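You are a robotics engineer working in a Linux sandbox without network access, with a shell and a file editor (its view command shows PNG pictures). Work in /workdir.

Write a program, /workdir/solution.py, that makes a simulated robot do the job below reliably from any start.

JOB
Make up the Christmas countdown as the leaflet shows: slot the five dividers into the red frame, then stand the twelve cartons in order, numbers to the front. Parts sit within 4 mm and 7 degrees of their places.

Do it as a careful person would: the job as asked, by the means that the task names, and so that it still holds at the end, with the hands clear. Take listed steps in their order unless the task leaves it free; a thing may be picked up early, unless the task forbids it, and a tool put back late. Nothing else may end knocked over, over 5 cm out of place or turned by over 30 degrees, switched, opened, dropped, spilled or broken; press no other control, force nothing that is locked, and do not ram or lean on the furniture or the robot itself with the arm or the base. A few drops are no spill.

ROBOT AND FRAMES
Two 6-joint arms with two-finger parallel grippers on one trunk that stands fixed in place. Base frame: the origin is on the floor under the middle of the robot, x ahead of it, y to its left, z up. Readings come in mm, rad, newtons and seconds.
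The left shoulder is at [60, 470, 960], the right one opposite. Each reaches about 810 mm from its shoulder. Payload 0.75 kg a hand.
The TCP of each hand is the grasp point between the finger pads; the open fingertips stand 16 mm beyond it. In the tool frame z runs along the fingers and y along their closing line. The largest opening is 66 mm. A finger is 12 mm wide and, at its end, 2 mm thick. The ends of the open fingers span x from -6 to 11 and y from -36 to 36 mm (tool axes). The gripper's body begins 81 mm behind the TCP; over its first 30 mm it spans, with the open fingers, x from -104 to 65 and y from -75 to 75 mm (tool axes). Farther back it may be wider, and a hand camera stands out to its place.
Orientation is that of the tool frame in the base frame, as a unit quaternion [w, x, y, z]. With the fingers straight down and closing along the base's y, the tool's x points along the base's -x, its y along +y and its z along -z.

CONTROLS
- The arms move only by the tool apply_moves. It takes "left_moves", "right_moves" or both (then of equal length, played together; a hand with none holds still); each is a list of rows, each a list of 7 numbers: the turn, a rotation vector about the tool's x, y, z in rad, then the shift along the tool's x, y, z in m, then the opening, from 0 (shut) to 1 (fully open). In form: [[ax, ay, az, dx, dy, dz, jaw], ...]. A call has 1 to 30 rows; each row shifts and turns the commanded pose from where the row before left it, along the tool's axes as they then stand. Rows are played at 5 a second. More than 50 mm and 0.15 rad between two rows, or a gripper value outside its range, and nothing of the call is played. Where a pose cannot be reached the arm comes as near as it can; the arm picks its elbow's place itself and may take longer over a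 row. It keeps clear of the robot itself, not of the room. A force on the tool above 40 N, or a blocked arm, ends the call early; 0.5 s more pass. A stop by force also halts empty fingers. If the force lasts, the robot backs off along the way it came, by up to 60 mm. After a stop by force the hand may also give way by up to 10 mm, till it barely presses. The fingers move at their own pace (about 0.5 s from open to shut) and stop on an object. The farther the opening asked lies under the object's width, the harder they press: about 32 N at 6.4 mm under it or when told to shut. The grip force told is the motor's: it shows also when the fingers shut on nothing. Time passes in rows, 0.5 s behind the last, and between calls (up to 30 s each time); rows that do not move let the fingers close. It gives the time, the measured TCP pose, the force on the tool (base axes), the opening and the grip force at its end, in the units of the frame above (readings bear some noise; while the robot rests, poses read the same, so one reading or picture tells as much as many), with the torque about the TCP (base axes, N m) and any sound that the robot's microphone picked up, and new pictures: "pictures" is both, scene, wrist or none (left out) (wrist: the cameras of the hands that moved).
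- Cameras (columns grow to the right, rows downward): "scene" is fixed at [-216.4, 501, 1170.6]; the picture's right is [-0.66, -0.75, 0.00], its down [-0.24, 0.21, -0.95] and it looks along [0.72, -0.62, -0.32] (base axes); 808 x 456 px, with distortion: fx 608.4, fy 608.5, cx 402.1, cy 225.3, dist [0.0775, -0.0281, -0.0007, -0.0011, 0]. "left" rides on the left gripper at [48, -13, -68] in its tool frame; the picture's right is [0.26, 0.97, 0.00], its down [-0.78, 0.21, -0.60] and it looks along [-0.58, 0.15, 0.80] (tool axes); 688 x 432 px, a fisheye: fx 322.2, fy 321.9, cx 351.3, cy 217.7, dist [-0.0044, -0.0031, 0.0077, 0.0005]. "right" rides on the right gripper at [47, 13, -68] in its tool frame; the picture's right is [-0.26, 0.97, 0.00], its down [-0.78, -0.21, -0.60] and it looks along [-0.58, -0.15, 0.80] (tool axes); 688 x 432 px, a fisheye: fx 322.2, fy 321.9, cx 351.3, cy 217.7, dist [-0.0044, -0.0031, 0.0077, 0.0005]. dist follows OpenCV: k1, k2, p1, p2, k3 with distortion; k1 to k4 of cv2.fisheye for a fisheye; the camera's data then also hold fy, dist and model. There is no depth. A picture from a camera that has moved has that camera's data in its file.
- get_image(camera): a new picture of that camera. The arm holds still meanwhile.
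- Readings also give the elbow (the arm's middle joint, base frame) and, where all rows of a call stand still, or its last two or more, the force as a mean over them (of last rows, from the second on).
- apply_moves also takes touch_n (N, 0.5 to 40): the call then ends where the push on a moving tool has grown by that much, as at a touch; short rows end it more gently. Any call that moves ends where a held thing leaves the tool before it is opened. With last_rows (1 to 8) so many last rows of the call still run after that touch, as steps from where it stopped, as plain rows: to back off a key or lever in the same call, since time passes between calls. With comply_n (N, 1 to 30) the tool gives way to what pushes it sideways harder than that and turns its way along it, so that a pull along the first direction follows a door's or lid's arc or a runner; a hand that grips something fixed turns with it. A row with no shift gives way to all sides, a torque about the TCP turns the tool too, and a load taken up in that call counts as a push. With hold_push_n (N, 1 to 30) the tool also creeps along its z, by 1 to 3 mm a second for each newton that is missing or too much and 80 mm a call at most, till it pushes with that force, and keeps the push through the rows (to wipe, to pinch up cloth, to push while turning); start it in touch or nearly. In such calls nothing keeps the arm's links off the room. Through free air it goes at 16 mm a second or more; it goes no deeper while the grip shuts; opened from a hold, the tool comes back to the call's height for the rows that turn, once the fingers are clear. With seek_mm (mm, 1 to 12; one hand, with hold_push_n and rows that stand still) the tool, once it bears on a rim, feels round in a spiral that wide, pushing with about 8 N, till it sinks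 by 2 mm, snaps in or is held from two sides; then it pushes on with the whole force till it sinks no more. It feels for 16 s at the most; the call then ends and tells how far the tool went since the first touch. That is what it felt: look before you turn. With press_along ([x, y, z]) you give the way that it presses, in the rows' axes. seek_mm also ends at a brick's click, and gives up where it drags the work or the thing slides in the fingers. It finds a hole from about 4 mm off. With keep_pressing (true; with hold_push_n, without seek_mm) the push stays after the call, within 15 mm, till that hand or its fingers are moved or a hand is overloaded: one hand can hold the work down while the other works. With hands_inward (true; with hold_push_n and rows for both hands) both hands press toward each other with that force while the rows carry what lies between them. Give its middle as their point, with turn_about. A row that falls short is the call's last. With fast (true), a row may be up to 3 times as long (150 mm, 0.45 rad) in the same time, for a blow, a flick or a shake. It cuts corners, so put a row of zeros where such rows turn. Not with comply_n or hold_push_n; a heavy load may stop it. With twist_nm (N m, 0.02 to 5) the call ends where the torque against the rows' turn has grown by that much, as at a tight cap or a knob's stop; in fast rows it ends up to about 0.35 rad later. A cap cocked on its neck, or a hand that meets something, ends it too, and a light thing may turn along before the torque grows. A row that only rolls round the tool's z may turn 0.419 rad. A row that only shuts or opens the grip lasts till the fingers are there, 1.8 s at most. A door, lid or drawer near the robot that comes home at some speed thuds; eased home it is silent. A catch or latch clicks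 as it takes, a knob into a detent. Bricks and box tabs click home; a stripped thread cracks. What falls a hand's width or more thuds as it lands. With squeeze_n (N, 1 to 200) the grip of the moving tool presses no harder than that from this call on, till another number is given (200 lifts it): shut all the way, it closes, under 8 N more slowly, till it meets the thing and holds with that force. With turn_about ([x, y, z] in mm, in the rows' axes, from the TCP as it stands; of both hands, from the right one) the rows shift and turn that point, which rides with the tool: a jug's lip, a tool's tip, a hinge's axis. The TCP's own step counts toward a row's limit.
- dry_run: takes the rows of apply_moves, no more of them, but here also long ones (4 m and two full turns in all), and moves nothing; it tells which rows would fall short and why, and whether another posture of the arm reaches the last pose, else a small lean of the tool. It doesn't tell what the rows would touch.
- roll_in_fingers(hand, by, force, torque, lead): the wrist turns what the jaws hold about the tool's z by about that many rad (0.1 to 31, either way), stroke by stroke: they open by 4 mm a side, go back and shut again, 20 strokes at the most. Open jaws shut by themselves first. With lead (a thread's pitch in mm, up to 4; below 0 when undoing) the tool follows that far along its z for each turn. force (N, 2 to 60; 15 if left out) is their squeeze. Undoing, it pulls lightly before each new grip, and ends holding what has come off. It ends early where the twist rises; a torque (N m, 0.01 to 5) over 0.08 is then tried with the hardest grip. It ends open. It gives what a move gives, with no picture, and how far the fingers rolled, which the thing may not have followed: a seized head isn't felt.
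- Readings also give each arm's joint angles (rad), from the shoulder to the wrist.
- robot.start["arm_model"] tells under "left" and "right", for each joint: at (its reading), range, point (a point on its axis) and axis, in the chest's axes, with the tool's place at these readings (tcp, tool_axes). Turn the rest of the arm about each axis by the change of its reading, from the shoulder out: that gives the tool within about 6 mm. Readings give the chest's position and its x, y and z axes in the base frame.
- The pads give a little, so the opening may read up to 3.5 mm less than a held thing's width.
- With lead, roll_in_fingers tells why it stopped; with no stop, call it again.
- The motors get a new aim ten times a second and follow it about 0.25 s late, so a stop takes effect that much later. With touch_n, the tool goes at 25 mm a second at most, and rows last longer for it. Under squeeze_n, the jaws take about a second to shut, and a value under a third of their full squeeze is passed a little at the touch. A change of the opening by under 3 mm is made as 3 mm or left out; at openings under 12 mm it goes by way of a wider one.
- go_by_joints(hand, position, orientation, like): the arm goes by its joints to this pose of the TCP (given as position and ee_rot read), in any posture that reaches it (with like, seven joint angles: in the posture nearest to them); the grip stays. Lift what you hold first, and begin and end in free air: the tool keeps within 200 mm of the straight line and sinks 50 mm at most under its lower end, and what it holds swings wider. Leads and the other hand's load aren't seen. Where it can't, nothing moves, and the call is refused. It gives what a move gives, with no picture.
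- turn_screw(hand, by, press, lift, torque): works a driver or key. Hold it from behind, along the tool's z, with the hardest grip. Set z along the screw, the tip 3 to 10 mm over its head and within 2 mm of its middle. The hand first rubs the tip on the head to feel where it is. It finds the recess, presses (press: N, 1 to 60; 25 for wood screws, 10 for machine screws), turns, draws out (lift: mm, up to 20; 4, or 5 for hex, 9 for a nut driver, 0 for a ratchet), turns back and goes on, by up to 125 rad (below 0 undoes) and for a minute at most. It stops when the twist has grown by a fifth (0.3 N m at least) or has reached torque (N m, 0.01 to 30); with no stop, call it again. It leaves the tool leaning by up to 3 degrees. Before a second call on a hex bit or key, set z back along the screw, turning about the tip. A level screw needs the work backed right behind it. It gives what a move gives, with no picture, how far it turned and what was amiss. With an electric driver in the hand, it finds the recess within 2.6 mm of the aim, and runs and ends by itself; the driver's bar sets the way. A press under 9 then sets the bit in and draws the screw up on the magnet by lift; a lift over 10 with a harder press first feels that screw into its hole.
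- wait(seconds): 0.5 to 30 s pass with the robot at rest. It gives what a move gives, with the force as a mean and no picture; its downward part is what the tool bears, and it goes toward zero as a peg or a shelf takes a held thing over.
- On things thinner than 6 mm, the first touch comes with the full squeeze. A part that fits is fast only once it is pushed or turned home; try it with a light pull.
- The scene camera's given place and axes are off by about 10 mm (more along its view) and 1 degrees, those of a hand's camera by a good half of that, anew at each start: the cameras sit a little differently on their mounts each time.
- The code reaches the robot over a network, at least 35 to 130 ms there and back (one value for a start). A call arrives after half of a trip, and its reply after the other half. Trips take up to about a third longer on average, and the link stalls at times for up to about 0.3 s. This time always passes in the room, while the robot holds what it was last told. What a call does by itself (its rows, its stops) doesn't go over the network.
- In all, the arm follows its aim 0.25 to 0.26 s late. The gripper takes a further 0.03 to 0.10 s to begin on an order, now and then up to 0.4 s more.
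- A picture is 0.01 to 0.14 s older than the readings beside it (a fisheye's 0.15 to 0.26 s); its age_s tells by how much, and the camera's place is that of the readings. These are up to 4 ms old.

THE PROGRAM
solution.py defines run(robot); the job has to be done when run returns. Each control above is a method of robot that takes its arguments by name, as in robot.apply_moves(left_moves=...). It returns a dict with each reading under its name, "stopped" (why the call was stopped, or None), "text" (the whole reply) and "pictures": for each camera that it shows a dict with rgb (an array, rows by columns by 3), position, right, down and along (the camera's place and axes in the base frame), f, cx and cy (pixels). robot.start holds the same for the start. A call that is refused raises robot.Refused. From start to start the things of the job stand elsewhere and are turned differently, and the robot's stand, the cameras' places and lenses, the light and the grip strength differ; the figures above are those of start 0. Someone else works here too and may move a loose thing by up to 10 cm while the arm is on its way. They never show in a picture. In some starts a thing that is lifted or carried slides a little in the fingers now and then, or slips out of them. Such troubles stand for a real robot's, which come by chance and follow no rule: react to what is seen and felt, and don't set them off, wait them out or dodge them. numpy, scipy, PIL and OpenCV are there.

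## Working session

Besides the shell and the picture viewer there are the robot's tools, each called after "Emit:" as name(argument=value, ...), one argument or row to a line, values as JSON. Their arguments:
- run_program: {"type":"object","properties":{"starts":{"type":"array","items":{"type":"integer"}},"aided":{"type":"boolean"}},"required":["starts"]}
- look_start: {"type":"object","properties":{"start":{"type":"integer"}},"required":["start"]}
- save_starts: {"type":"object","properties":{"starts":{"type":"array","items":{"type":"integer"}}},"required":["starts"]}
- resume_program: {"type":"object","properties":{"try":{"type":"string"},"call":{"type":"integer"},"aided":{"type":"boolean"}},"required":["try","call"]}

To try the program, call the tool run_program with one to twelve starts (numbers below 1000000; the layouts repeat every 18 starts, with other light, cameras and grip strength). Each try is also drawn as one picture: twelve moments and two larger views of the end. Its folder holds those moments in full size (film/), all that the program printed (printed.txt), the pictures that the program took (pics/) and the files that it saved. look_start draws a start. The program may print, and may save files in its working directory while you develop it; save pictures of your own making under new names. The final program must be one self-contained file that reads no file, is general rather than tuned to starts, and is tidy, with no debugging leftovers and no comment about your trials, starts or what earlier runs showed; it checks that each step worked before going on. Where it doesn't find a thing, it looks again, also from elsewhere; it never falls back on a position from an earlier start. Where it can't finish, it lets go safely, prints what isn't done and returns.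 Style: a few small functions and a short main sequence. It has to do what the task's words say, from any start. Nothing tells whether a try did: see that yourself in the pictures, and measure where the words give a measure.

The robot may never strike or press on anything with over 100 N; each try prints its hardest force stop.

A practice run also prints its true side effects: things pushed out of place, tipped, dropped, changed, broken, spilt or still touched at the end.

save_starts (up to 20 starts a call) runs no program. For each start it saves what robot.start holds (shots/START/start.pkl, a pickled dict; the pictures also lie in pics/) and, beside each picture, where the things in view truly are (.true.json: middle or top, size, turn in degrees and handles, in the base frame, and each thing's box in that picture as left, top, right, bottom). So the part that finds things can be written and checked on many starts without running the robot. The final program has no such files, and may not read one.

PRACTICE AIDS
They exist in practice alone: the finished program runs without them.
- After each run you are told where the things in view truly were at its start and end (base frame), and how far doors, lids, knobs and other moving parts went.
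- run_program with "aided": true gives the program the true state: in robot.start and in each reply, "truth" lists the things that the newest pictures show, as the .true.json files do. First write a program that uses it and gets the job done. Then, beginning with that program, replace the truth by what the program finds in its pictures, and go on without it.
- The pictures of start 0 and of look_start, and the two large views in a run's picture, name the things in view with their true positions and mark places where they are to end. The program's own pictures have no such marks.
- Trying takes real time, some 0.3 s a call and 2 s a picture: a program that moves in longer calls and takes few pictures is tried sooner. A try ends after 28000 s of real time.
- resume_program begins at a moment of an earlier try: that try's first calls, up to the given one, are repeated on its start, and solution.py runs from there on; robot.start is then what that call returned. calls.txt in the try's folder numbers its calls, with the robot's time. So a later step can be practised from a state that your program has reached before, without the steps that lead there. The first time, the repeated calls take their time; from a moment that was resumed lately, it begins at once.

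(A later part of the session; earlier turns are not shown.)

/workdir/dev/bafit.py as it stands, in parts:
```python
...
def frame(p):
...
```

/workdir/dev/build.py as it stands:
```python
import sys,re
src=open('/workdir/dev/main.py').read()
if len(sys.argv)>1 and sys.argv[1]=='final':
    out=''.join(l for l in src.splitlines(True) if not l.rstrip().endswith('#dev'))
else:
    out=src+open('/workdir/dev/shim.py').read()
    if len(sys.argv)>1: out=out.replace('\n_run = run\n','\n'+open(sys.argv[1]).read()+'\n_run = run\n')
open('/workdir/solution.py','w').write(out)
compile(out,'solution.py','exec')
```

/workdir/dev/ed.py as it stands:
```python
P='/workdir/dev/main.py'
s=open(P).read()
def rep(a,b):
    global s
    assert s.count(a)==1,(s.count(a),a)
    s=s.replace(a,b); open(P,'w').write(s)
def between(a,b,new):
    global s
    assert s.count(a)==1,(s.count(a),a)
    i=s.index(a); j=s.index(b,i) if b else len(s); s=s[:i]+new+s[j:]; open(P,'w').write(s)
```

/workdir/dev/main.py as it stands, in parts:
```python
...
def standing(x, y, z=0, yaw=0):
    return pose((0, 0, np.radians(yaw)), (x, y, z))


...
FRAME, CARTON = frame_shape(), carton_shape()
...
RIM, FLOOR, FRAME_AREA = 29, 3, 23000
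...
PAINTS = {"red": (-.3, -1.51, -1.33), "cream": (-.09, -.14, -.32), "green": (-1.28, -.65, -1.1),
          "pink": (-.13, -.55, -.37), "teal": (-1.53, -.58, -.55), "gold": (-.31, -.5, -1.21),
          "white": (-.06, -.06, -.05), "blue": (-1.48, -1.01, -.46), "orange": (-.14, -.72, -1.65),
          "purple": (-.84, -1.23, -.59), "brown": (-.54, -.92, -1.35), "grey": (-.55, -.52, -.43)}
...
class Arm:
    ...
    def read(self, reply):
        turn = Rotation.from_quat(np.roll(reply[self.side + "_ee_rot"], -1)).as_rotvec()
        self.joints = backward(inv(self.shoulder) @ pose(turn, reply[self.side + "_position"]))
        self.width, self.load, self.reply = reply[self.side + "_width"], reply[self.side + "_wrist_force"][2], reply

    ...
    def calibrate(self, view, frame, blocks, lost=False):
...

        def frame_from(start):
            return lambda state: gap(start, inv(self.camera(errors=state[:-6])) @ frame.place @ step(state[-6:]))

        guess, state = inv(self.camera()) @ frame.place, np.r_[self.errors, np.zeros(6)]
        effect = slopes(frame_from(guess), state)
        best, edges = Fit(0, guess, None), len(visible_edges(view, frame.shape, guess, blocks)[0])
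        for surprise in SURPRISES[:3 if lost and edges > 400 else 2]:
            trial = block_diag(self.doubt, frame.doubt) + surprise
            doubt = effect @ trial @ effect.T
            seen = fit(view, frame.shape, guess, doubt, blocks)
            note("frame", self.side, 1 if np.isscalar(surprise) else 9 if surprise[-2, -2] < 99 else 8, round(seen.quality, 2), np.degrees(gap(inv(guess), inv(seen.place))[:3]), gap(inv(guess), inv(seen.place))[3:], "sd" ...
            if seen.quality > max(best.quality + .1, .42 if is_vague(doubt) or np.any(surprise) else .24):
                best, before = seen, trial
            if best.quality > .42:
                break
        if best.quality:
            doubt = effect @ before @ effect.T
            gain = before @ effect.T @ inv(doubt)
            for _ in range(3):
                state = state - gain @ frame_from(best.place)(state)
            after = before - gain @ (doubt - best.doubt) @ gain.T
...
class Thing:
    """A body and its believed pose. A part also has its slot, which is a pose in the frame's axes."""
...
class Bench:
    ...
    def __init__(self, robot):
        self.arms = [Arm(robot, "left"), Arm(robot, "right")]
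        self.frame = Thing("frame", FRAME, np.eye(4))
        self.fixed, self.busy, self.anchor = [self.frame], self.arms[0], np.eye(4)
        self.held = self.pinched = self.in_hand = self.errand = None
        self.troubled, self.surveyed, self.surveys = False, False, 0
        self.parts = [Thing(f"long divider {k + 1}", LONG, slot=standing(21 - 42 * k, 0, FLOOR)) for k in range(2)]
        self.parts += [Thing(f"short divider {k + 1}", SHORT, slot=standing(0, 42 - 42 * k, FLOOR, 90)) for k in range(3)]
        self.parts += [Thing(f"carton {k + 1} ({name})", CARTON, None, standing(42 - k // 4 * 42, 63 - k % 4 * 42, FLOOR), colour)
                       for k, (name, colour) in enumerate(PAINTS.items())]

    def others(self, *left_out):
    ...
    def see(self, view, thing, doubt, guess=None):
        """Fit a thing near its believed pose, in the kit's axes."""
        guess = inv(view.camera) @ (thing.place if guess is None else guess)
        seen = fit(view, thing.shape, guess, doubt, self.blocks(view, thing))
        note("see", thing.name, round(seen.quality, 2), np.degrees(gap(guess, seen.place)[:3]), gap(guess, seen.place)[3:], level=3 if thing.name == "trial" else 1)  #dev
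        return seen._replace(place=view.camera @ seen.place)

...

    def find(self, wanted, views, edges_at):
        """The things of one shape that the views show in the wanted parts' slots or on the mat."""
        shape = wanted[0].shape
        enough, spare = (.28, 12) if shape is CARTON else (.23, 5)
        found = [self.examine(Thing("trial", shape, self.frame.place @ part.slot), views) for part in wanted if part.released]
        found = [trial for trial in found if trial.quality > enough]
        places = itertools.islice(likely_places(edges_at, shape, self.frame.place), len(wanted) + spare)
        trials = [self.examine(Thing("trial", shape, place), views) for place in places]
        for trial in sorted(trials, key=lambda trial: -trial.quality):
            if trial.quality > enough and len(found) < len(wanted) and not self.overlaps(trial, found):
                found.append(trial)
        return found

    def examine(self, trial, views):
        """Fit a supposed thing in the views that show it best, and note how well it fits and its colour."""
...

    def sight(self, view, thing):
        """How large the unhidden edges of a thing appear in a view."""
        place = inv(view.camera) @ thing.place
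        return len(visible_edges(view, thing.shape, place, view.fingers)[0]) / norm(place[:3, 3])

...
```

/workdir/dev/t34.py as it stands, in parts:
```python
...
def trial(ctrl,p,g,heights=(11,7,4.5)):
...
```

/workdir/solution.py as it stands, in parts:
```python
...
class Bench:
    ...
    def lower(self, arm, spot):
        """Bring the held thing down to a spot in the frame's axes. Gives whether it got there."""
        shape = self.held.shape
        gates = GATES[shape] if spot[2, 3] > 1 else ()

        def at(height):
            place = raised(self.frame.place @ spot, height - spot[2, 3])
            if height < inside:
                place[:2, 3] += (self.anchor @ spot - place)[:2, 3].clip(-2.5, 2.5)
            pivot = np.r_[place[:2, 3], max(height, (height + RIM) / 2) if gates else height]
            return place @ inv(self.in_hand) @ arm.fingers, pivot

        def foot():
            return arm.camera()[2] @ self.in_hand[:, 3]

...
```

View /workdir/runs/028_start522/film.png

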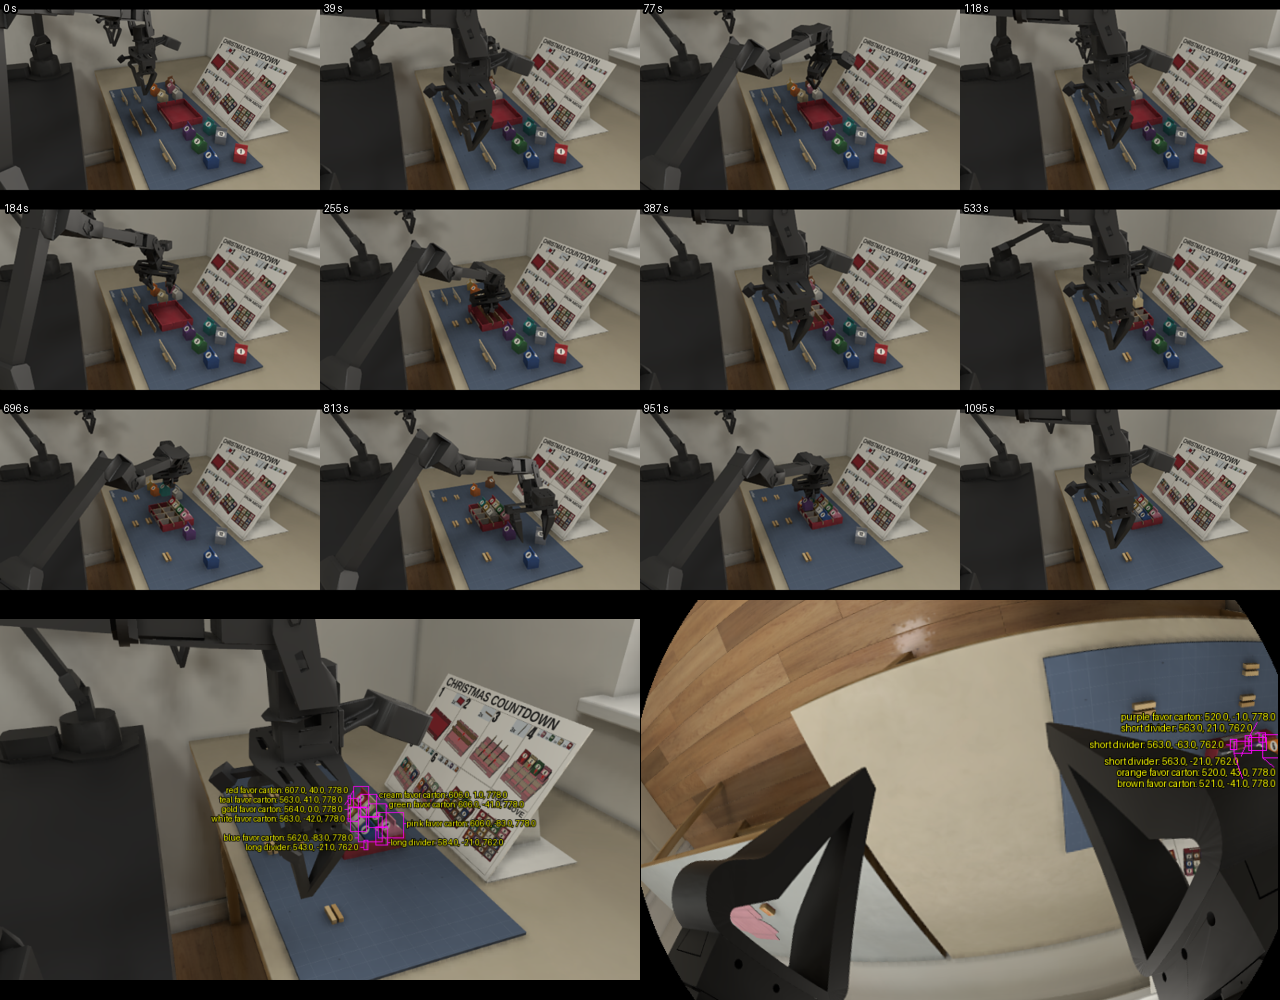

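```bash
cd /workdir && cp dev/main.py dev/main_v8.py && python - <<'E'
import sys; sys.path.insert(0,'dev')
import os; os.chdir('dev')
from ed import *
rep('''        self.parts += [Thing(f"carton {k + 1} ({name})", CARTON, None, standing(42 - k // 4 * 42, 63 - k % 4 * 42, FLOOR), colour)
                       for k, (name, colour) in enumerate(PAINTS.items())]
''','''        for k, (name, colour) in enumerate(PAINTS.items()):
            slot = standing(42 - k // 4 * 42, 63 - k % 4 * 42, FLOOR)
            self.parts.append(Thing(f"carton {k + 1} ({name})", CARTON, slot=slot, colour=colour))
''')
rep('''        found = [self.examine(Thing("trial", shape, self.frame.place @ part.slot), views) for part in wanted if part.released]
        found = [trial for trial in found if trial.quality > enough]
''','''        slots = [Thing("trial", shape, self.frame.place @ part.slot) for part in wanted if part.released]
        found = [trial for trial in slots if self.examine(trial, views).quality > enough]
''')
E
sed -i 's/Thing("trial"/Thing("candidate"/g; s/thing.name == "trial"/thing.name == "candidate"/' dev/main.py
python - <<'E'
import re
s=open('/workdir/dev/main.py').read()
a=s.index('    def find(self, wanted'); b=s.index('    def sight(self')
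part=s[a:b]
part=re.sub(r'\btrials\b','candidates',part); part=re.sub(r'\btrial\b','thing',part)
s=s[:a]+part+s[b:]
s=s.replace('trial = block_diag(self.doubt, frame.doubt) + surprise','prior = block_diag(self.doubt, frame.doubt) + surprise').replace('doubt = effect @ trial @ effect.T','doubt = effect @ prior @ effect.T').replace('best, before = seen, trial','best, before = seen, prior')
open('/workdir/dev/main.py','w').write(s)
E
python dev/build.py final && grep -nE "trial|note\(|keep\(|record\(|DEV|#dev|open\(|pickle|truth" solution.py; wc -l solution.py; python - <<'E'
import ast,collections,builtins
src=open('/workdir/solution.py').read(); T=ast.parse(src)
load=collections.Counter(n.id for n in ast.walk(T) if isinstance(n,ast.Name) and isinstance(n.ctx,ast.Load))
attr=collections.Counter(n.attr for n in ast.walk(T) if isinstance(n,ast.Attribute) and isinstance(n.ctx,ast.Load))
for n in ast.walk(T):
    if isinstance(n,(ast.Import,ast.ImportFrom)):
        for a in n.names:
            if not load[(a.asname or a.name)]: print('unused import',a.name)
    if isinstance(n,(ast.FunctionDef,ast.ClassDef)) and not load[n.name] and not attr[n.name] and n.name not in('run','__init__'): print('unused def',n.name)
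    if isinstance(n,ast.Attribute) and isinstance(n.ctx,ast.Store) and not attr[n.attr]: print('unused attr',n.attr,n.lineno)
    if isinstance(n,ast.FunctionDef):
        l={x.id for x in ast.walk(n) if isinstance(x,ast.Name) and isinstance(x.ctx,ast.Load)}
        for x in ast.walk(n):
            if isinstance(x,ast.Name) and isinstance(x.ctx,ast.Store) and x.id not in l and x.id!='_': print('unused local',n.name,x.id)
        for a in n.args.args:
            if a.arg not in l and a.arg not in('self','_'): print('unused arg',n.name,a.arg)
for n in T.body:
    if isinstance(n,ast.Assign):
        for x in ast.walk(n):
            if isinstance(x,ast.Name) and isinstance(x.ctx,ast.Store) and not load[x.id]: print('unused global',x.id)
stored={n.id for n in ast.walk(T) if isinstance(n,ast.Name) and isinstance(n.ctx,ast.Store)}|{a.arg for n in ast.walk(T) if isinstance(n,ast.arguments) for a in n.args+([n.vararg] if n.vararg else [])+([n.kwarg] if n.kwarg else [])}|{n.name for n in ast.walk(T) if isinstance(n,(ast.FunctionDef,ast.ClassDef,ast.ExceptHandler))}|{(a.asname or a.name) for n in ast.walk(T) if isinstance(n,(ast.Import,ast.ImportFrom)) for a in n.names}
print('undefined',[k for k in load if k not in stored and not hasattr(builtins,k)])
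print('longest functions',sorted(((n.end_lineno-n.lineno+1,n.name) for n in ast.walk(T) if isinstance(n,ast.FunctionDef)),reverse=True)[:8])
print('longest line',max(map(len,src.splitlines())))
E
sed -n '/    def find(self/,/    def sight/p' solution.py; python -c "import solution"; rm -rf __pycache__
```

```text
1235 solution.py
undefined []
longest functions [(44, 'lower'), (30, 'calibrate'), (22, 'run'), (22, 'fine_fit'), (21, 'rough_fit'), (21, 'likely_places'), (21, 'holds'), (20, 'put')]
longest line 125
    def find(self, wanted, views, edges_at):
        """The things of one shape that the views show in the wanted parts' slots or on the mat."""
        shape = wanted[0].shape
        enough, spare = (.28, 12) if shape is CARTON else (.23, 5)
        slots = [Thing("candidate", shape, self.frame.place @ part.slot) for part in wanted if part.released]
        found = [thing for thing in slots if self.examine(thing, views).quality > enough]
        places = itertools.islice(likely_places(edges_at, shape, self.frame.place), len(wanted) + spare)
        candidates = [self.examine(Thing("candidate", shape, place), views) for place in places]
        for thing in sorted(candidates, key=lambda thing: -thing.quality):
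            if thing.quality > enough and len(found) < len(wanted) and not self.overlaps(thing, found):
                found.append(thing)
        return found

    def examine(self, thing, views):
        """Fit a supposed thing in the views that show it best, and note how well it fits and its colour."""
        nearest = sorted(views, key=lambda view: -self.sight(view, thing))[:5]
        fits = [self.see(view, thing, spread(.3, 4, 2, .7)) for view in nearest]
        thing.place, thing.quality = best_of(fits).place, np.mean([seen.quality for seen in fits])
        if thing.shape is CARTON:
            colours = [paint(view, inv(view.camera) @ thing.place, self.blocks(view)) for view in nearest]
            colours = sorted((colour for colour in colours if colour is not None), key=sum)
            thing.colour = np.mean(colours[:2], axis=0) if colours else np.full(3, -.6)
        return thing

    def sight(self, view, thing):
```

```bash
cd /workdir/dev && cat > e20.py <<'E'
from ed import *
rep('''        """Bring the held thing down to a spot in the frame's axes. Gives whether it got there."""
''','''        """Bring the held thing down to a spot in the frame's axes. Gives whether it got there.

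        It is lined up anew over each gate. Once inside, it steers a frame that has crept back to its anchor.
        The dip is how far a tilted thing's lowest corner hangs: a carton is let go before that would jam it.
        """
''')
E
python e20.py && cd .. && python dev/build.py final && cp solution.py dev/final_1.py && sed -n '/    def lower(self/,/    def put/p' solution.py && tail -24 solution.py
```

```text
    def lower(self, arm, spot):
        """Bring the held thing down to a spot in the frame's axes. Gives whether it got there.

        It is lined up anew over each gate. Once inside, it steers a frame that has crept back to its anchor.
        The dip is how far a tilted thing's lowest corner hangs: a carton is let go before that would jam it.
        """
        shape = self.held.shape
        gates = GATES[shape] if spot[2, 3] > 1 else ()

        def at(height):
            place = raised(self.frame.place @ spot, height - spot[2, 3])
            if height < inside:
                place[:2, 3] += (self.anchor @ spot - place)[:2, 3].clip(-2.5, 2.5)
            pivot = np.r_[place[:2, 3], max(height, (height + RIM) / 2) if gates else height]
            return place @ inv(self.in_hand) @ arm.fingers, pivot

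        def foot():
            return arm.camera()[2] @ self.in_hand[:, 3]

        def sink(height):
            for _ in range(12):
                if foot() < height + 1.5 or arm.load > free + 5:
                    break
                arm.ease(*at(max(height, foot() - 6)))
            return foot() < height + 5

        inside = gates[-1] - 8 if gates else -1
        self.look(arm, self.route(arm, arm.reach(*at(75))))
        dip = RIM - carry(arm.camera(arm.reach(*at(RIM))) @ self.in_hand, shape.points)[:, 2].min()
        top = dip + (RIM if gates else 0)
        arm.move([arm.reach(*at(top + 16))], pace=15)
        free = max(3, arm.load)
        arm.ease(*at(top + 11))
        self.look(arm)
        arm.ease(*at(top + 7))
        end = spot[2, 3] + dip + 1
        if shape is CARTON and gates:
            end = max(end + 2, RIM + dip - 45 / (dip + .1))
        for gate in gates:
            if not sink(gate + dip + 7):
                break
            for height in (4.5, 3.5, 3, 2.5):
                if abs(arm.ease(*at(gate + dip + height))[:2]).max() < .8:
                    break
            self.frame.doubt = self.frame.doubt + spread(0, .4, 1, 0)
        down = sink(end)
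        self.look(arm)
        return down and norm(gap(raised(self.frame.place @ spot, end - spot[2, 3]), self.held.place)[3:]) < 9

    def put(self, hold, spot):


def run(robot):
    """Find everything, slot the dividers, stand the cartons in order and check the result."""
    bench = Bench(robot)
    dividers, far_cartons, near_cartons = bench.parts[:5], bench.parts[5:13], bench.parts[13:]
    try:
        bench.insist(bench.find_frame)
        for arm in sorted(bench.arms, key=lambda arm: arm is not bench.busy):
            bench.insist(bench.calibrate, arm)
        bench.add_furniture()
        bench.insist(bench.survey)
        bench.fixed += [Thing("stand", STAND, part.place) for part in dividers]
        bench.insist(bench.slide_frame, -np.clip(bench.frame_distance() - EASY_REACH, 0, LONGEST_SLIDE), 7)
        for part in dividers + far_cartons:
            bench.insist(bench.install, part)
        bench.insist(bench.slide_frame, 0, 3)
        for part in near_cartons:
            bench.insist(bench.install, part)
        bench.insist(bench.review)
    except Interrupted as trouble:
        print(f"Giving up, as {trouble}. Not in place:", ", ".join(part.name for part in bench.parts if not part.seated))
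    with contextlib.suppress(Interrupted):
        bench.insist(bench.withdraw)
```

Emit:
run_program(
  starts=[18000,27001,36002,45003,54004,63005,72006,81007,90008,99009,108010,117011],
)

```text
start 18000: the program ran to its end; ended at 1061 s after 635 calls; force stops 0; side effects: none; picture: runs/029_start18000/film.png
truly, at the start (base frame, mm): long divider middle [433.0, -20.0, 759.0], turned -90.0 degrees; long divider middle [378.0, -20.0, 759.0], turned -90.0 degrees; short divider middle [443.0, 205.0, 759.0], turned -90.0 degrees; short divider middle [383.0, 205.0, 759.0], turned -90.0 degrees; short divider middle [423.0, -245.0, 759.0], turned -90.0 degrees; red favor carton middle [634.0, -331.0, 775.0], turned 142.0 degrees; cream favor carton middle [549.0, 128.0, 775.0], turned -71.0 degrees; green favor carton middle [538.0, -245.0, 775.0], turned -78.0 degrees; pink favor carton middle [623.0, 205.0, 775.0], turned -94.0 degrees; teal favor carton middle [623.0, -170.0, 775.0], turned -81.0 degrees; gold favor carton middle [538.0, 280.0, 775.0], turned -104.0 degrees; white favor carton middle [623.0, 130.0, 775.0], turned -85.0 degrees; blue favor carton middle [538.0, -320.0, 775.0], turned -98.0 degrees; orange favor carton middle [538.0, 205.0, 775.0], turned -78.0 degrees; purple favor carton middle [538.0, -170.0, 775.0], turned -94.0 degrees; brown favor carton middle [641.0, 266.0, 775.0], turned 25.0 degrees
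truly, at the end (base frame, mm): long divider middle [584.0, -21.0, 762.0], turned -91.0 degrees; long divider middle [542.0, -20.0, 762.0], turned -91.0 degrees; short divider middle [564.0, 22.0, 762.0], turned -1.0 degrees; short divider middle [563.0, -21.0, 762.0], turned -1.0 degrees; short divider middle [563.0, -63.0, 762.0], turned -1.0 degrees; red favor carton middle [606.0, 42.0, 778.0], turned -90.0 degrees; cream favor carton middle [605.0, -1.0, 778.0], turned -91.0 degrees; green favor carton middle [603.0, -43.0, 778.0], turned -91.0 degrees; pink favor carton middle [603.0, -85.0, 778.0], turned -90.0 degrees; teal favor carton middle [563.0, 42.0, 778.0], turned -91.0 degrees; gold favor carton middle [562.0, 0.0, 778.0], turned -91.0 degrees; white favor carton middle [563.0, -42.0, 778.0], turned -90.0 degrees; blue favor carton middle [561.0, -83.0, 778.0], turned 90.0 degrees; orange favor carton middle [522.0, 43.0, 778.0], turned -90.0 degrees; purple favor carton middle [521.0, 0.0, 778.0], turned -91.0 degrees; brown favor carton middle [520.0, -42.0, 778.0], turned -91.0 degrees

start 27001: the program ran to its end; ended at 1017 s after 615 calls; force stops 0; side effects: none; picture: runs/029_start27001/film.png
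truly, at the start (base frame, mm): long divider middle [383.0, -20.0, 759.0], turned -90.0 degrees; long divider middle [328.0, -20.0, 759.0], turned -90.0 degrees; short divider middle [393.0, 205.0, 759.0], turned -90.0 degrees; short divider middle [333.0, 205.0, 759.0], turned -90.0 degrees; short divider middle [373.0, -245.0, 759.0], turned -90.0 degrees; red favor carton middle [573.0, -320.0, 775.0], turned -85.0 degrees; cream favor carton middle [488.0, 130.0, 775.0], turned -98.0 degrees; green favor carton middle [488.0, -245.0, 775.0], turned -78.0 degrees; pink favor carton middle [573.0, 205.0, 775.0], turned -94.0 degrees; teal favor carton middle [573.0, -170.0, 775.0], turned -81.0 degrees; gold favor carton middle [504.0, 274.0, 775.0], turned 137.0 degrees; white favor carton middle [573.0, 130.0, 775.0], turned -85.0 degrees; blue favor carton middle [488.0, -320.0, 775.0], turned -98.0 degrees; orange favor carton middle [488.0, 205.0, 775.0], turned -78.0 degrees; purple favor carton middle [488.0, -170.0, 775.0], turned -94.0 degrees; brown favor carton middle [587.0, 265.0, 775.0], turned 86.0 degrees
truly, at the end (base frame, mm): long divider middle [533.0, -20.0, 762.0], turned -90.0 degrees; long divider middle [491.0, -20.0, 762.0], turned -90.0 degrees; short divider middle [513.0, 22.0, 762.0], turned 0.0 degrees; short divider middle [513.0, -20.0, 762.0], turned 0.0 degrees; short divider middle [513.0, -62.0, 762.0], turned 0.0 degrees; red favor carton middle [554.0, 42.0, 778.0], turned 91.0 degrees; cream favor carton middle [554.0, 0.0, 778.0], turned -90.0 degrees; green favor carton middle [553.0, -42.0, 778.0], turned 90.0 degrees; pink favor carton middle [553.0, -84.0, 778.0], turned -90.0 degrees; teal favor carton middle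 [511.0, 42.0, 778.0], turned -90.0 degrees; gold favor carton middle [511.0, 1.0, 778.0], turned 90.0 degrees; white favor carton middle [511.0, -40.0, 778.0], turned -90.0 degrees; blue favor carton middle [512.0, -82.0, 778.0], turned 90.0 degrees; orange favor carton middle [470.0, 44.0, 778.0], turned -90.0 degrees; purple favor carton middle [470.0, 0.0, 778.0], turned -90.0 degrees; brown favor carton middle [470.0, -40.0, 778.0], turned 90.0 degrees

start 36002: the program ran to its end; ended at 1028 s after 588 calls; force stops 0; side effects: none; picture: runs/029_start36002/film.png
truly, at the start (base frame, mm): long divider middle [333.0, -70.0, 759.0], turned -90.0 degrees; long divider middle [278.0, -70.0, 759.0], turned -90.0 degrees; short divider middle [343.0, 155.0, 759.0], turned -90.0 degrees; short divider middle [283.0, 155.0, 759.0], turned -90.0 degrees; short divider middle [323.0, -295.0, 759.0], turned -90.0 degrees; red favor carton middle [523.0, -370.0, 775.0], turned -85.0 degrees; cream favor carton middle [438.0, 80.0, 775.0], turned -98.0 degrees; green favor carton middle [419.0, -310.0, 775.0], turned -34.0 degrees; pink favor carton middle [523.0, 155.0, 775.0], turned -94.0 degrees; teal favor carton middle [523.0, -220.0, 775.0], turned -81.0 degrees; gold favor carton middle [438.0, 230.0, 775.0], turned -104.0 degrees; white favor carton middle [523.0, 80.0, 775.0], turned -85.0 degrees; blue favor carton middle [438.0, -370.0, 775.0], turned -98.0 degrees; orange favor carton middle [438.0, 155.0, 775.0], turned -78.0 degrees; purple favor carton middle [438.0, -220.0, 775.0], turned -94.0 degrees; brown favor carton middle [523.0, 230.0, 775.0], turned -81.0 degrees
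truly, at the end (base frame, mm): long divider middle [484.0, -70.0, 762.0], turned 91.0 degrees; long divider middle [442.0, -70.0, 762.0], turned 91.0 degrees; short divider middle [463.0, -27.0, 762.0], turned 1.0 degrees; short divider middle [463.0, -70.0, 762.0], turned -180.0 degrees; short divider middle [464.0, -112.0, 762.0], turned 1.0 degrees; red favor carton middle [505.0, -7.0, 778.0], turned 90.0 degrees; cream favor carton middle [505.0, -48.0, 778.0], turned -90.0 degrees; green favor carton middle [505.0, -91.0, 778.0], turned 90.0 degrees; pink favor carton middle [505.0, -133.0, 778.0], turned -89.0 degrees; teal favor carton middle [462.0, -7.0, 778.0], turned -90.0 degrees; gold favor carton middle [463.0, -49.0, 778.0], turned -89.0 degrees; white favor carton middle [463.0, -90.0, 778.0], turned -90.0 degrees; blue favor carton middle [463.0, -132.0, 778.0], turned 91.0 degrees; orange favor carton middle [421.0, -8.0, 778.0], turned -89.0 degrees; purple favor carton middle [422.0, -48.0, 778.0], turned 91.0 degrees; brown favor carton middle [420.0, -91.0, 778.0], turned -89.0 degrees

start 45003: the program ran to its end; ended at 991 s after 601 calls; force stops 0; side effects: none; picture: runs/029_start45003/film.png
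truly, at the start (base frame, mm): long divider middle [333.0, 80.0, 759.0], turned -90.0 degrees; long divider middle [278.0, 80.0, 759.0], turned -90.0 degrees; short divider middle [343.0, 305.0, 759.0], turned -90.0 degrees; short divider middle [283.0, 305.0, 759.0], turned -90.0 degrees; short divider middle [323.0, -145.0, 759.0], turned -90.0 degrees; red favor carton middle [530.0, -211.0, 775.0], turned -134.0 degrees; cream favor carton middle [438.0, 230.0, 775.0], turned -98.0 degrees; green favor carton middle [428.0, -143.0, 775.0], turned 122.0 degrees; pink favor carton middle [523.0, 305.0, 775.0], turned -94.0 degrees; teal favor carton middle [523.0, -70.0, 775.0], turned -81.0 degrees; gold favor carton middle [438.0, 380.0, 775.0], turned -104.0 degrees; white favor carton middle [523.0, 230.0, 775.0], turned -85.0 degrees; blue favor carton middle [438.0, -220.0, 775.0], turned -98.0 degrees; orange favor carton middle [439.0, 291.0, 775.0], turned -131.0 degrees; purple favor carton middle [438.0, -70.0, 775.0], turned -94.0 degrees; brown favor carton middle [523.0, 380.0, 775.0], turned -81.0 degrees
truly, at the end (base frame, mm): long divider middle [484.0, 79.0, 762.0], turned -90.0 degrees; long divider middle [443.0, 80.0, 762.0], turned -90.0 degrees; short divider middle [463.0, 121.0, 762.0], turned 0.0 degrees; short divider middle [463.0, 79.0, 762.0], turned -179.0 degrees; short divider middle [463.0, 38.0, 762.0], turned 0.0 degrees; red favor carton middle [504.0, 143.0, 778.0], turned -90.0 degrees; cream favor carton middle [505.0, 100.0, 778.0], turned -89.0 degrees; green favor carton middle [504.0, 57.0, 778.0], turned 90.0 degrees; pink favor carton middle [504.0, 17.0, 778.0], turned -90.0 degrees; teal favor carton middle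 [462.0, 143.0, 778.0], turned -90.0 degrees; gold favor carton middle [464.0, 102.0, 778.0], turned -90.0 degrees; white favor carton middle [464.0, 60.0, 778.0], turned -89.0 degrees; blue favor carton middle [463.0, 16.0, 778.0], turned 90.0 degrees; orange favor carton middle [422.0, 143.0, 778.0], turned -89.0 degrees; purple favor carton middle [421.0, 101.0, 778.0], turned -89.0 degrees; brown favor carton middle [420.0, 58.0, 778.0], turned -89.0 degrees

start 54004: the program ran to its end; ended at 1189 s after 708 calls; force stops 0; side effects: none; picture: runs/029_start54004/film.png
truly, at the start (base frame, mm): long divider middle [433.0, 80.0, 759.0], turned -90.0 degrees; long divider middle [378.0, 80.0, 759.0], turned -90.0 degrees; short divider middle [443.0, 305.0, 759.0], turned -90.0 degrees; short divider middle [383.0, 305.0, 759.0], turned -90.0 degrees; short divider middle [423.0, -145.0, 759.0], turned -90.0 degrees; red favor carton middle [623.0, -220.0, 775.0], turned -85.0 degrees; cream favor carton middle [538.0, 230.0, 775.0], turned -98.0 degrees; green favor carton middle [538.0, -145.0, 775.0], turned -78.0 degrees; pink favor carton middle [623.0, 305.0, 775.0], turned -94.0 degrees; teal favor carton middle [610.0, -65.0, 775.0], turned 112.0 degrees; gold favor carton middle [548.0, 374.0, 775.0], turned 0.0 degrees; white favor carton middle [623.0, 230.0, 775.0], turned -85.0 degrees; blue favor carton middle [538.0, -220.0, 775.0], turned -98.0 degrees; orange favor carton middle [538.0, 305.0, 775.0], turned -78.0 degrees; purple favor carton middle [538.0, -70.0, 775.0], turned -94.0 degrees; brown favor carton middle [623.0, 380.0, 775.0], turned -81.0 degrees
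truly, at the end (base frame, mm): long divider middle [585.0, 80.0, 762.0], turned -90.0 degrees; long divider middle [542.0, 80.0, 762.0], turned -90.0 degrees; short divider middle [563.0, 80.0, 762.0], turned 0.0 degrees; short divider middle [564.0, 122.0, 762.0], turned 0.0 degrees; short divider middle [564.0, 39.0, 762.0], turned 0.0 degrees; red favor carton middle [607.0, 143.0, 778.0], turned -89.0 degrees; cream favor carton middle [604.0, 100.0, 778.0], turned -90.0 degrees; green favor carton middle [607.0, 59.0, 778.0], turned -90.0 degrees; pink favor carton middle [606.0, 18.0, 778.0], turned -90.0 degrees; teal favor carton middle [562.0, 142.0, 778.0], turned 90.0 degrees; gold favor carton middle [563.0, 100.0, 778.0], turned -90.0 degrees; white favor carton middle [563.0, 58.0, 778.0], turned -90.0 degrees; blue favor carton middle [563.0, 17.0, 778.0], turned -90.0 degrees; orange favor carton middle [520.0, 145.0, 778.0], turned -90.0 degrees; purple favor carton middle [521.0, 101.0, 778.0], turned -90.0 degrees; brown favor carton middle [520.0, 59.0, 778.0], turned -91.0 degrees
Starting over: carton 7 (white) is not where it was

start 63005: the program ran to its end; ended at 1034 s after 610 calls; force stops 0; side effects: none; picture: runs/029_start63005/film.png
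truly, at the start (base frame, mm): long divider middle [333.0, -70.0, 759.0], turned -90.0 degrees; long divider middle [278.0, -70.0, 759.0], turned -90.0 degrees; short divider middle [343.0, 155.0, 759.0], turned -90.0 degrees; short divider middle [283.0, 155.0, 759.0], turned -90.0 degrees; short divider middle [323.0, -295.0, 759.0], turned -90.0 degrees; red favor carton middle [534.0, -366.0, 775.0], turned -89.0 degrees; cream favor carton middle [438.0, 80.0, 775.0], turned -98.0 degrees; green favor carton middle [454.0, -283.0, 775.0], turned -108.0 degrees; pink favor carton middle [523.0, 155.0, 775.0], turned -94.0 degrees; teal favor carton middle [523.0, -220.0, 775.0], turned -81.0 degrees; gold favor carton middle [456.0, 241.0, 775.0], turned 83.0 degrees; white favor carton middle [523.0, 80.0, 775.0], turned -85.0 degrees; blue favor carton middle [438.0, -370.0, 775.0], turned -98.0 degrees; orange favor carton middle [438.0, 155.0, 775.0], turned -78.0 degrees; purple favor carton middle [438.0, -220.0, 775.0], turned -94.0 degrees; brown favor carton middle [523.0, 230.0, 775.0], turned -81.0 degrees
truly, at the end (base frame, mm): long divider middle [483.0, -70.0, 762.0], turned 90.0 degrees; long divider middle [441.0, -70.0, 762.0], turned 90.0 degrees; short divider middle [462.0, -28.0, 762.0], turned 0.0 degrees; short divider middle [462.0, -71.0, 762.0], turned -180.0 degrees; short divider middle [462.0, -113.0, 762.0], turned 0.0 degrees; red favor carton middle [505.0, -9.0, 778.0], turned 90.0 degrees; cream favor carton middle [504.0, -49.0, 778.0], turned -90.0 degrees; green favor carton middle [503.0, -92.0, 778.0], turned 91.0 degrees; pink favor carton middle [503.0, -134.0, 778.0], turned -90.0 degrees; teal favor carton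 middle [462.0, -8.0, 778.0], turned -90.0 degrees; gold favor carton middle [461.0, -50.0, 778.0], turned 90.0 degrees; white favor carton middle [462.0, -92.0, 778.0], turned -90.0 degrees; blue favor carton middle [462.0, -134.0, 778.0], turned 90.0 degrees; orange favor carton middle [420.0, -6.0, 778.0], turned -90.0 degrees; purple favor carton middle [419.0, -50.0, 778.0], turned 90.0 degrees; brown favor carton middle [419.0, -90.0, 778.0], turned -90.0 degrees

start 72006: the program ran to its end; ended at 1094 s after 668 calls; force stops 0; side effects: none; picture: runs/029_start72006/film.png
truly, at the start (base frame, mm): long divider middle [433.0, 80.0, 759.0], turned -90.0 degrees; long divider middle [378.0, 80.0, 759.0], turned -90.0 degrees; short divider middle [443.0, 305.0, 759.0], turned -90.0 degrees; short divider middle [383.0, 305.0, 759.0], turned -90.0 degrees; short divider middle [423.0, -145.0, 759.0], turned -90.0 degrees; red favor carton middle [610.0, -204.0, 775.0], turned -13.0 degrees; cream favor carton middle [538.0, 230.0, 775.0], turned -98.0 degrees; green favor carton middle [557.0, -141.0, 775.0], turned 49.0 degrees; pink favor carton middle [623.0, 305.0, 775.0], turned -94.0 degrees; teal favor carton middle [623.0, -70.0, 775.0], turned -81.0 degrees; gold favor carton middle [548.0, 375.0, 775.0], turned 127.0 degrees; white favor carton middle [623.0, 230.0, 775.0], turned -85.0 degrees; blue favor carton middle [538.0, -220.0, 775.0], turned -98.0 degrees; orange favor carton middle [538.0, 305.0, 775.0], turned -78.0 degrees; purple favor carton middle [539.0, -51.0, 775.0], turned -80.0 degrees; brown favor carton middle [623.0, 380.0, 775.0], turned -81.0 degrees
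truly, at the end (base frame, mm): long divider middle [584.0, 80.0, 762.0], turned -89.0 degrees; long divider middle [543.0, 80.0, 762.0], turned -89.0 degrees; short divider middle [563.0, 122.0, 762.0], turned 1.0 degrees; short divider middle [564.0, 80.0, 762.0], turned 1.0 degrees; short divider middle [564.0, 38.0, 762.0], turned 1.0 degrees; red favor carton middle [604.0, 142.0, 778.0], turned 91.0 degrees; cream favor carton middle [606.0, 101.0, 778.0], turned -90.0 degrees; green favor carton middle [606.0, 59.0, 778.0], turned 91.0 degrees; pink favor carton middle [605.0, 19.0, 778.0], turned -89.0 degrees; teal favor carton middle [562.0, 144.0, 778.0], turned -89.0 degrees; gold favor carton middle [563.0, 102.0, 778.0], turned 90.0 degrees; white favor carton middle [564.0, 58.0, 778.0], turned -90.0 degrees; blue favor carton middle [563.0, 17.0, 778.0], turned -89.0 degrees; orange favor carton middle [519.0, 142.0, 778.0], turned -89.0 degrees; purple favor carton middle [522.0, 102.0, 778.0], turned -89.0 degrees; brown favor carton middle [520.0, 59.0, 778.0], turned -90.0 degrees

start 81007: the program ran to its end; ended at 1315 s after 788 calls; force stops 0; side effects: none; picture: runs/029_start81007/film.png
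truly, at the start (base frame, mm): long divider middle [433.0, 80.0, 759.0], turned -90.0 degrees; long divider middle [378.0, 80.0, 759.0], turned -90.0 degrees; short divider middle [443.0, 305.0, 759.0], turned -90.0 degrees; short divider middle [383.0, 305.0, 759.0], turned -90.0 degrees; short divider middle [423.0, -145.0, 759.0], turned -90.0 degrees; red favor carton middle [623.0, -220.0, 775.0], turned -85.0 degrees; cream favor carton middle [538.0, 230.0, 775.0], turned -98.0 degrees; green favor carton middle [538.0, -145.0, 775.0], turned -78.0 degrees; pink favor carton middle [611.0, 300.0, 775.0], turned -149.0 degrees; teal favor carton middle [623.0, -70.0, 775.0], turned -81.0 degrees; gold favor carton middle [553.0, 393.0, 775.0], turned 89.0 degrees; white favor carton middle [623.0, 230.0, 775.0], turned -85.0 degrees; blue favor carton middle [538.0, -220.0, 775.0], turned -98.0 degrees; orange favor carton middle [541.0, 291.0, 775.0], turned 24.0 degrees; purple favor carton middle [542.0, -51.0, 775.0], turned 67.0 degrees; brown favor carton middle [623.0, 380.0, 775.0], turned -81.0 degrees
truly, at the end (base frame, mm): long divider middle [583.0, 79.0, 762.0], turned -91.0 degrees; long divider middle [542.0, 80.0, 762.0], turned -91.0 degrees; short divider middle [562.0, 80.0, 762.0], turned -1.0 degrees; short divider middle [563.0, 121.0, 762.0], turned -1.0 degrees; short divider middle [562.0, 37.0, 762.0], turned -1.0 degrees; red favor carton middle [604.0, 141.0, 778.0], turned -90.0 degrees; cream favor carton middle [604.0, 100.0, 778.0], turned -90.0 degrees; green favor carton middle [604.0, 57.0, 778.0], turned -90.0 degrees; pink favor carton middle [603.0, 15.0, 778.0], turned 90.0 degrees; teal favor carton middle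 [563.0, 141.0, 778.0], turned -91.0 degrees; gold favor carton middle [562.0, 100.0, 778.0], turned 89.0 degrees; white favor carton middle [561.0, 58.0, 778.0], turned -90.0 degrees; blue favor carton middle [561.0, 15.0, 778.0], turned -91.0 degrees; orange favor carton middle [521.0, 142.0, 778.0], turned 89.0 degrees; purple favor carton middle [521.0, 101.0, 778.0], turned 89.0 degrees; brown favor carton middle [521.0, 59.0, 778.0], turned -91.0 degrees
Starting over: carton 12 (grey) is not where it was

start 90008: the program ran to its end; ended at 1081 s after 646 calls; force stops 0; side effects: none; picture: runs/029_start90008/film.png
truly, at the start (base frame, mm): long divider middle [383.0, -20.0, 759.0], turned -90.0 degrees; long divider middle [328.0, -20.0, 759.0], turned -90.0 degrees; short divider middle [393.0, 205.0, 759.0], turned -90.0 degrees; short divider middle [333.0, 205.0, 759.0], turned -90.0 degrees; short divider middle [373.0, -245.0, 759.0], turned -90.0 degrees; red favor carton middle [573.0, -320.0, 775.0], turned -85.0 degrees; cream favor carton middle [488.0, 130.0, 775.0], turned -98.0 degrees; green favor carton middle [470.0, -253.0, 775.0], turned 32.0 degrees; pink favor carton middle [573.0, 205.0, 775.0], turned -94.0 degrees; teal favor carton middle [573.0, -170.0, 775.0], turned -81.0 degrees; gold favor carton middle [488.0, 280.0, 775.0], turned -104.0 degrees; white favor carton middle [573.0, 130.0, 775.0], turned -85.0 degrees; blue favor carton middle [488.0, -320.0, 775.0], turned -98.0 degrees; orange favor carton middle [471.0, 210.0, 775.0], turned 53.0 degrees; purple favor carton middle [483.0, -151.0, 775.0], turned -117.0 degrees; brown favor carton middle [573.0, 280.0, 775.0], turned -81.0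 degrees
truly, at the end (base frame, mm): long divider middle [534.0, -21.0, 762.0], turned -90.0 degrees; long divider middle [492.0, -21.0, 762.0], turned -90.0 degrees; short divider middle [513.0, -21.0, 762.0], turned 0.0 degrees; short divider middle [513.0, 21.0, 762.0], turned -180.0 degrees; short divider middle [513.0, -62.0, 762.0], turned 0.0 degrees; red favor carton middle [554.0, 42.0, 778.0], turned 90.0 degrees; cream favor carton middle [556.0, 0.0, 778.0], turned -90.0 degrees; green favor carton middle [554.0, -42.0, 778.0], turned -90.0 degrees; pink favor carton middle [555.0, -83.0, 778.0], turned -90.0 degrees; teal favor carton middle [512.0, 42.0, 778.0], turned -90.0 degrees; gold favor carton middle [512.0, 1.0, 778.0], turned -90.0 degrees; white favor carton middle [511.0, -41.0, 778.0], turned -90.0 degrees; blue favor carton middle [514.0, -83.0, 778.0], turned 90.0 degrees; orange favor carton middle [471.0, 43.0, 778.0], turned 90.0 degrees; purple favor carton middle [471.0, 0.0, 778.0], turned -90.0 degrees; brown favor carton middle [470.0, -41.0, 778.0], turned -90.0 degrees
Starting over: carton 8 (blue) is not where it was

start 99009: the program ran to its end; ended at 1057 s after 650 calls; force stops 0; side effects: none; picture: runs/029_start99009/film.png
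truly, at the start (base frame, mm): long divider middle [383.0, 80.0, 759.0], turned -90.0 degrees; long divider middle [328.0, 80.0, 759.0], turned -90.0 degrees; short divider middle [393.0, 305.0, 759.0], turned -90.0 degrees; short divider middle [333.0, 305.0, 759.0], turned -90.0 degrees; short divider middle [373.0, -145.0, 759.0], turned -90.0 degrees; red favor carton middle [573.0, -220.0, 775.0], turned -85.0 degrees; cream favor carton middle [488.0, 230.0, 775.0], turned -98.0 degrees; green favor carton middle [507.0, -133.0, 775.0], turned -43.0 degrees; pink favor carton middle [573.0, 305.0, 775.0], turned -94.0 degrees; teal favor carton middle [583.0, -80.0, 775.0], turned -63.0 degrees; gold favor carton middle [508.0, 389.0, 775.0], turned -132.0 degrees; white favor carton middle [573.0, 230.0, 775.0], turned -85.0 degrees; blue favor carton middle [488.0, -220.0, 775.0], turned -98.0 degrees; orange favor carton middle [488.0, 305.0, 775.0], turned -78.0 degrees; purple favor carton middle [488.0, -70.0, 775.0], turned -94.0 degrees; brown favor carton middle [590.0, 371.0, 775.0], turned 60.0 degrees
truly, at the end (base frame, mm): long divider middle [535.0, 79.0, 762.0], turned -89.0 degrees; long divider middle [493.0, 79.0, 762.0], turned -90.0 degrees; short divider middle [513.0, 79.0, 762.0], turned 0.0 degrees; short divider middle [513.0, 121.0, 762.0], turned 1.0 degrees; short divider middle [514.0, 37.0, 762.0], turned 0.0 degrees; red favor carton middle [555.0, 141.0, 778.0], turned -89.0 degrees; cream favor carton middle [557.0, 101.0, 778.0], turned -90.0 degrees; green favor carton middle [554.0, 58.0, 778.0], turned 91.0 degrees; pink favor carton middle [555.0, 16.0, 778.0], turned -89.0 degrees; teal favor carton middle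 [513.0, 142.0, 778.0], turned -89.0 degrees; gold favor carton middle [512.0, 100.0, 778.0], turned -90.0 degrees; white favor carton middle [513.0, 57.0, 778.0], turned -90.0 degrees; blue favor carton middle [513.0, 16.0, 778.0], turned -90.0 degrees; orange favor carton middle [471.0, 143.0, 778.0], turned -90.0 degrees; purple favor carton middle [471.0, 100.0, 778.0], turned -89.0 degrees; brown favor carton middle [470.0, 59.0, 778.0], turned 90.0 degrees

start 108010: the program ran to its end; ended at 985 s after 580 calls; force stops 0; side effects: none; picture: runs/029_start108010/film.png
truly, at the start (base frame, mm): long divider middle [333.0, -20.0, 759.0], turned -90.0 degrees; long divider middle [278.0, -20.0, 759.0], turned -90.0 degrees; short divider middle [343.0, 205.0, 759.0], turned -90.0 degrees; short divider middle [283.0, 205.0, 759.0], turned -90.0 degrees; short divider middle [323.0, -245.0, 759.0], turned -90.0 degrees; red favor carton middle [511.0, -334.0, 775.0], turned 111.0 degrees; cream favor carton middle [447.0, 125.0, 775.0], turned 163.0 degrees; green favor carton middle [438.0, -245.0, 775.0], turned -78.0 degrees; pink favor carton middle [504.0, 196.0, 775.0], turned -67.0 degrees; teal favor carton middle [523.0, -170.0, 775.0], turned -81.0 degrees; gold favor carton middle [438.0, 280.0, 775.0], turned -104.0 degrees; white favor carton middle [523.0, 130.0, 775.0], turned -85.0 degrees; blue favor carton middle [438.0, -320.0, 775.0], turned -98.0 degrees; orange favor carton middle [438.0, 205.0, 775.0], turned -78.0 degrees; purple favor carton middle [438.0, -170.0, 775.0], turned -94.0 degrees; brown favor carton middle [523.0, 280.0, 775.0], turned -81.0 degrees
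truly, at the end (base frame, mm): long divider middle [484.0, -21.0, 762.0], turned -90.0 degrees; long divider middle [442.0, -21.0, 762.0], turned -90.0 degrees; short divider middle [463.0, -20.0, 762.0], turned 0.0 degrees; short divider middle [463.0, 21.0, 762.0], turned 180.0 degrees; short divider middle [463.0, -62.0, 762.0], turned 0.0 degrees; red favor carton middle [507.0, 41.0, 778.0], turned -90.0 degrees; cream favor carton middle [504.0, 1.0, 778.0], turned 90.0 degrees; green favor carton middle [504.0, -42.0, 778.0], turned 90.0 degrees; pink favor carton middle [504.0, -85.0, 778.0], turned -90.0 degrees; teal favor carton middle [465.0, 43.0, 778.0], turned -90.0 degrees; gold favor carton middle [462.0, 1.0, 778.0], turned -90.0 degrees; white favor carton middle [461.0, -40.0, 778.0], turned -90.0 degrees; blue favor carton middle [461.0, -82.0, 778.0], turned 90.0 degrees; orange favor carton middle [421.0, 43.0, 778.0], turned -90.0 degrees; purple favor carton middle [420.0, 2.0, 778.0], turned 90.0 degrees; brown favor carton middle [420.0, -40.0, 778.0], turned -90.0 degrees

start 117011: the program ran to its end; ended at 975 s after 589 calls; force stops 0; side effects: none; picture: runs/029_start117011/film.png
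truly, at the start (base frame, mm): long divider middle [333.0, -20.0, 759.0], turned -90.0 degrees; long divider middle [278.0, -20.0, 759.0], turned -90.0 degrees; short divider middle [343.0, 205.0, 759.0], turned -90.0 degrees; short divider middle [283.0, 205.0, 759.0], turned -90.0 degrees; short divider middle [323.0, -245.0, 759.0], turned -90.0 degrees; red favor carton middle [543.0, -305.0, 775.0], turned 64.0 degrees; cream favor carton middle [438.0, 130.0, 775.0], turned -98.0 degrees; green favor carton middle [438.0, -245.0, 775.0], turned -78.0 degrees; pink favor carton middle [523.0, 205.0, 775.0], turned -94.0 degrees; teal favor carton middle [538.0, -171.0, 775.0], turned 17.0 degrees; gold favor carton middle [438.0, 280.0, 775.0], turned -104.0 degrees; white favor carton middle [540.0, 145.0, 775.0], turned 104.0 degrees; blue favor carton middle [447.0, -314.0, 775.0], turned -44.0 degrees; orange favor carton middle [438.0, 205.0, 775.0], turned -78.0 degrees; purple favor carton middle [447.0, -180.0, 775.0], turned 13.0 degrees; brown favor carton middle [523.0, 280.0, 775.0], turned -81.0 degrees
truly, at the end (base frame, mm): long divider middle [485.0, -18.0, 762.0], turned -91.0 degrees; long divider middle [443.0, -18.0, 762.0], turned -90.0 degrees; short divider middle [464.0, 24.0, 762.0], turned 0.0 degrees; short divider middle [464.0, -18.0, 762.0], turned 0.0 degrees; short divider middle [464.0, -60.0, 762.0], turned 0.0 degrees; red favor carton middle [508.0, 46.0, 778.0], turned 90.0 degrees; cream favor carton middle [506.0, 4.0, 778.0], turned -90.0 degrees; green favor carton middle [506.0, -38.0, 778.0], turned 90.0 degrees; pink favor carton middle [506.0, -80.0, 778.0], turned -91.0 degrees; teal favor carton middle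 [463.0, 46.0, 778.0], turned 90.0 degrees; gold favor carton middle [464.0, 1.0, 778.0], turned -90.0 degrees; white favor carton middle [463.0, -39.0, 778.0], turned 90.0 degrees; blue favor carton middle [463.0, -80.0, 778.0], turned 89.0 degrees; orange favor carton middle [422.0, 45.0, 778.0], turned -90.0 degrees; purple favor carton middle [423.0, 2.0, 778.0], turned 90.0 degrees; brown favor carton middle [421.0, -40.0, 778.0], turned -90.0 degrees
```

```bash
cd /workdir && ls runs/029_start117011 && ls runs/029_start117011/pics | tail -8 && ls start0/pics shots/0 shots/0/pics 2>/dev/null && python - <<'E'
import json,glob
f=glob.glob('/workdir/shots/0/**/*scene*.true.json',recursive=True)[0]
d=json.load(open(f)); print(type(d), list(d.keys()) if isinstance(d,dict) else len(d))
t=d if isinstance(d,list) else next(v for v in d.values() if isinstance(v,list))
print(t[0]); print([x.get('name') for x in t])
E
python - <<'E'
import cv2,glob,numpy as np
ims=[]
for d in sorted(glob.glob('/workdir/runs/029_*'),key=lambda d:int(d.split('start')[1])):
    fs=sorted((f for f in glob.glob(d+'/pics/*.png') if 'scene' not in f),key=lambda f:int(f.split('/')[-1].split('_')[0]))
    im=cv2.imread(fs[-5])[::-1,::-1][140:430,190:530].copy()
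    im=cv2.resize(im,None,fx=1.25,fy=1.25,interpolation=cv2.INTER_CUBIC)
    cv2.putText(im,d.split('start')[1],(5,18),0,.6,(0,255,255),2); ims.append(im)
cv2.imwrite('/workdir/dev/a.png',np.vstack([np.hstack(ims[i:i+4]) for i in range(0,12,4)]))
E
```

```text
calls.txt
film
film.png
pics
printed.txt
solution.py
634_right.json
634_right.png
636_right.json
636_right.png
638_right.json
638_right.png
640_right.json
640_right.png
shots/0:
pics
start.pkl

shots/0/pics:
000_left.json
000_left.png
000_left.true.json
000_right.json
000_right.png
000_right.true.json
000_scene.json
000_scene.png
000_scene.true.json

start0/pics:
000_left.json
000_left.png
000_right.json
000_right.png
000_scene.json
000_scene.png
<class 'dict'> ['time_s', 'things']
{'name': 'long divider', 'centre': [433.0, -20.0, 759.0], 'size': [180.0, 3.0, 26.0], 'yaw': -90.0, 'tilt': 0, 'foot_top_z': [746.0, 772.0], 'box': [324, 282, 417, 330]}
['long divider', 'long divider', 'short divider', 'short divider', 'short divider', 'red favor carton', 'cream favor carton', 'green favor carton', 'pink favor carton', 'teal favor carton', 'gold favor carton', 'white favor carton', 'blue favor carton', 'orange favor carton', 'purple favor carton', 'brown favor carton']
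```

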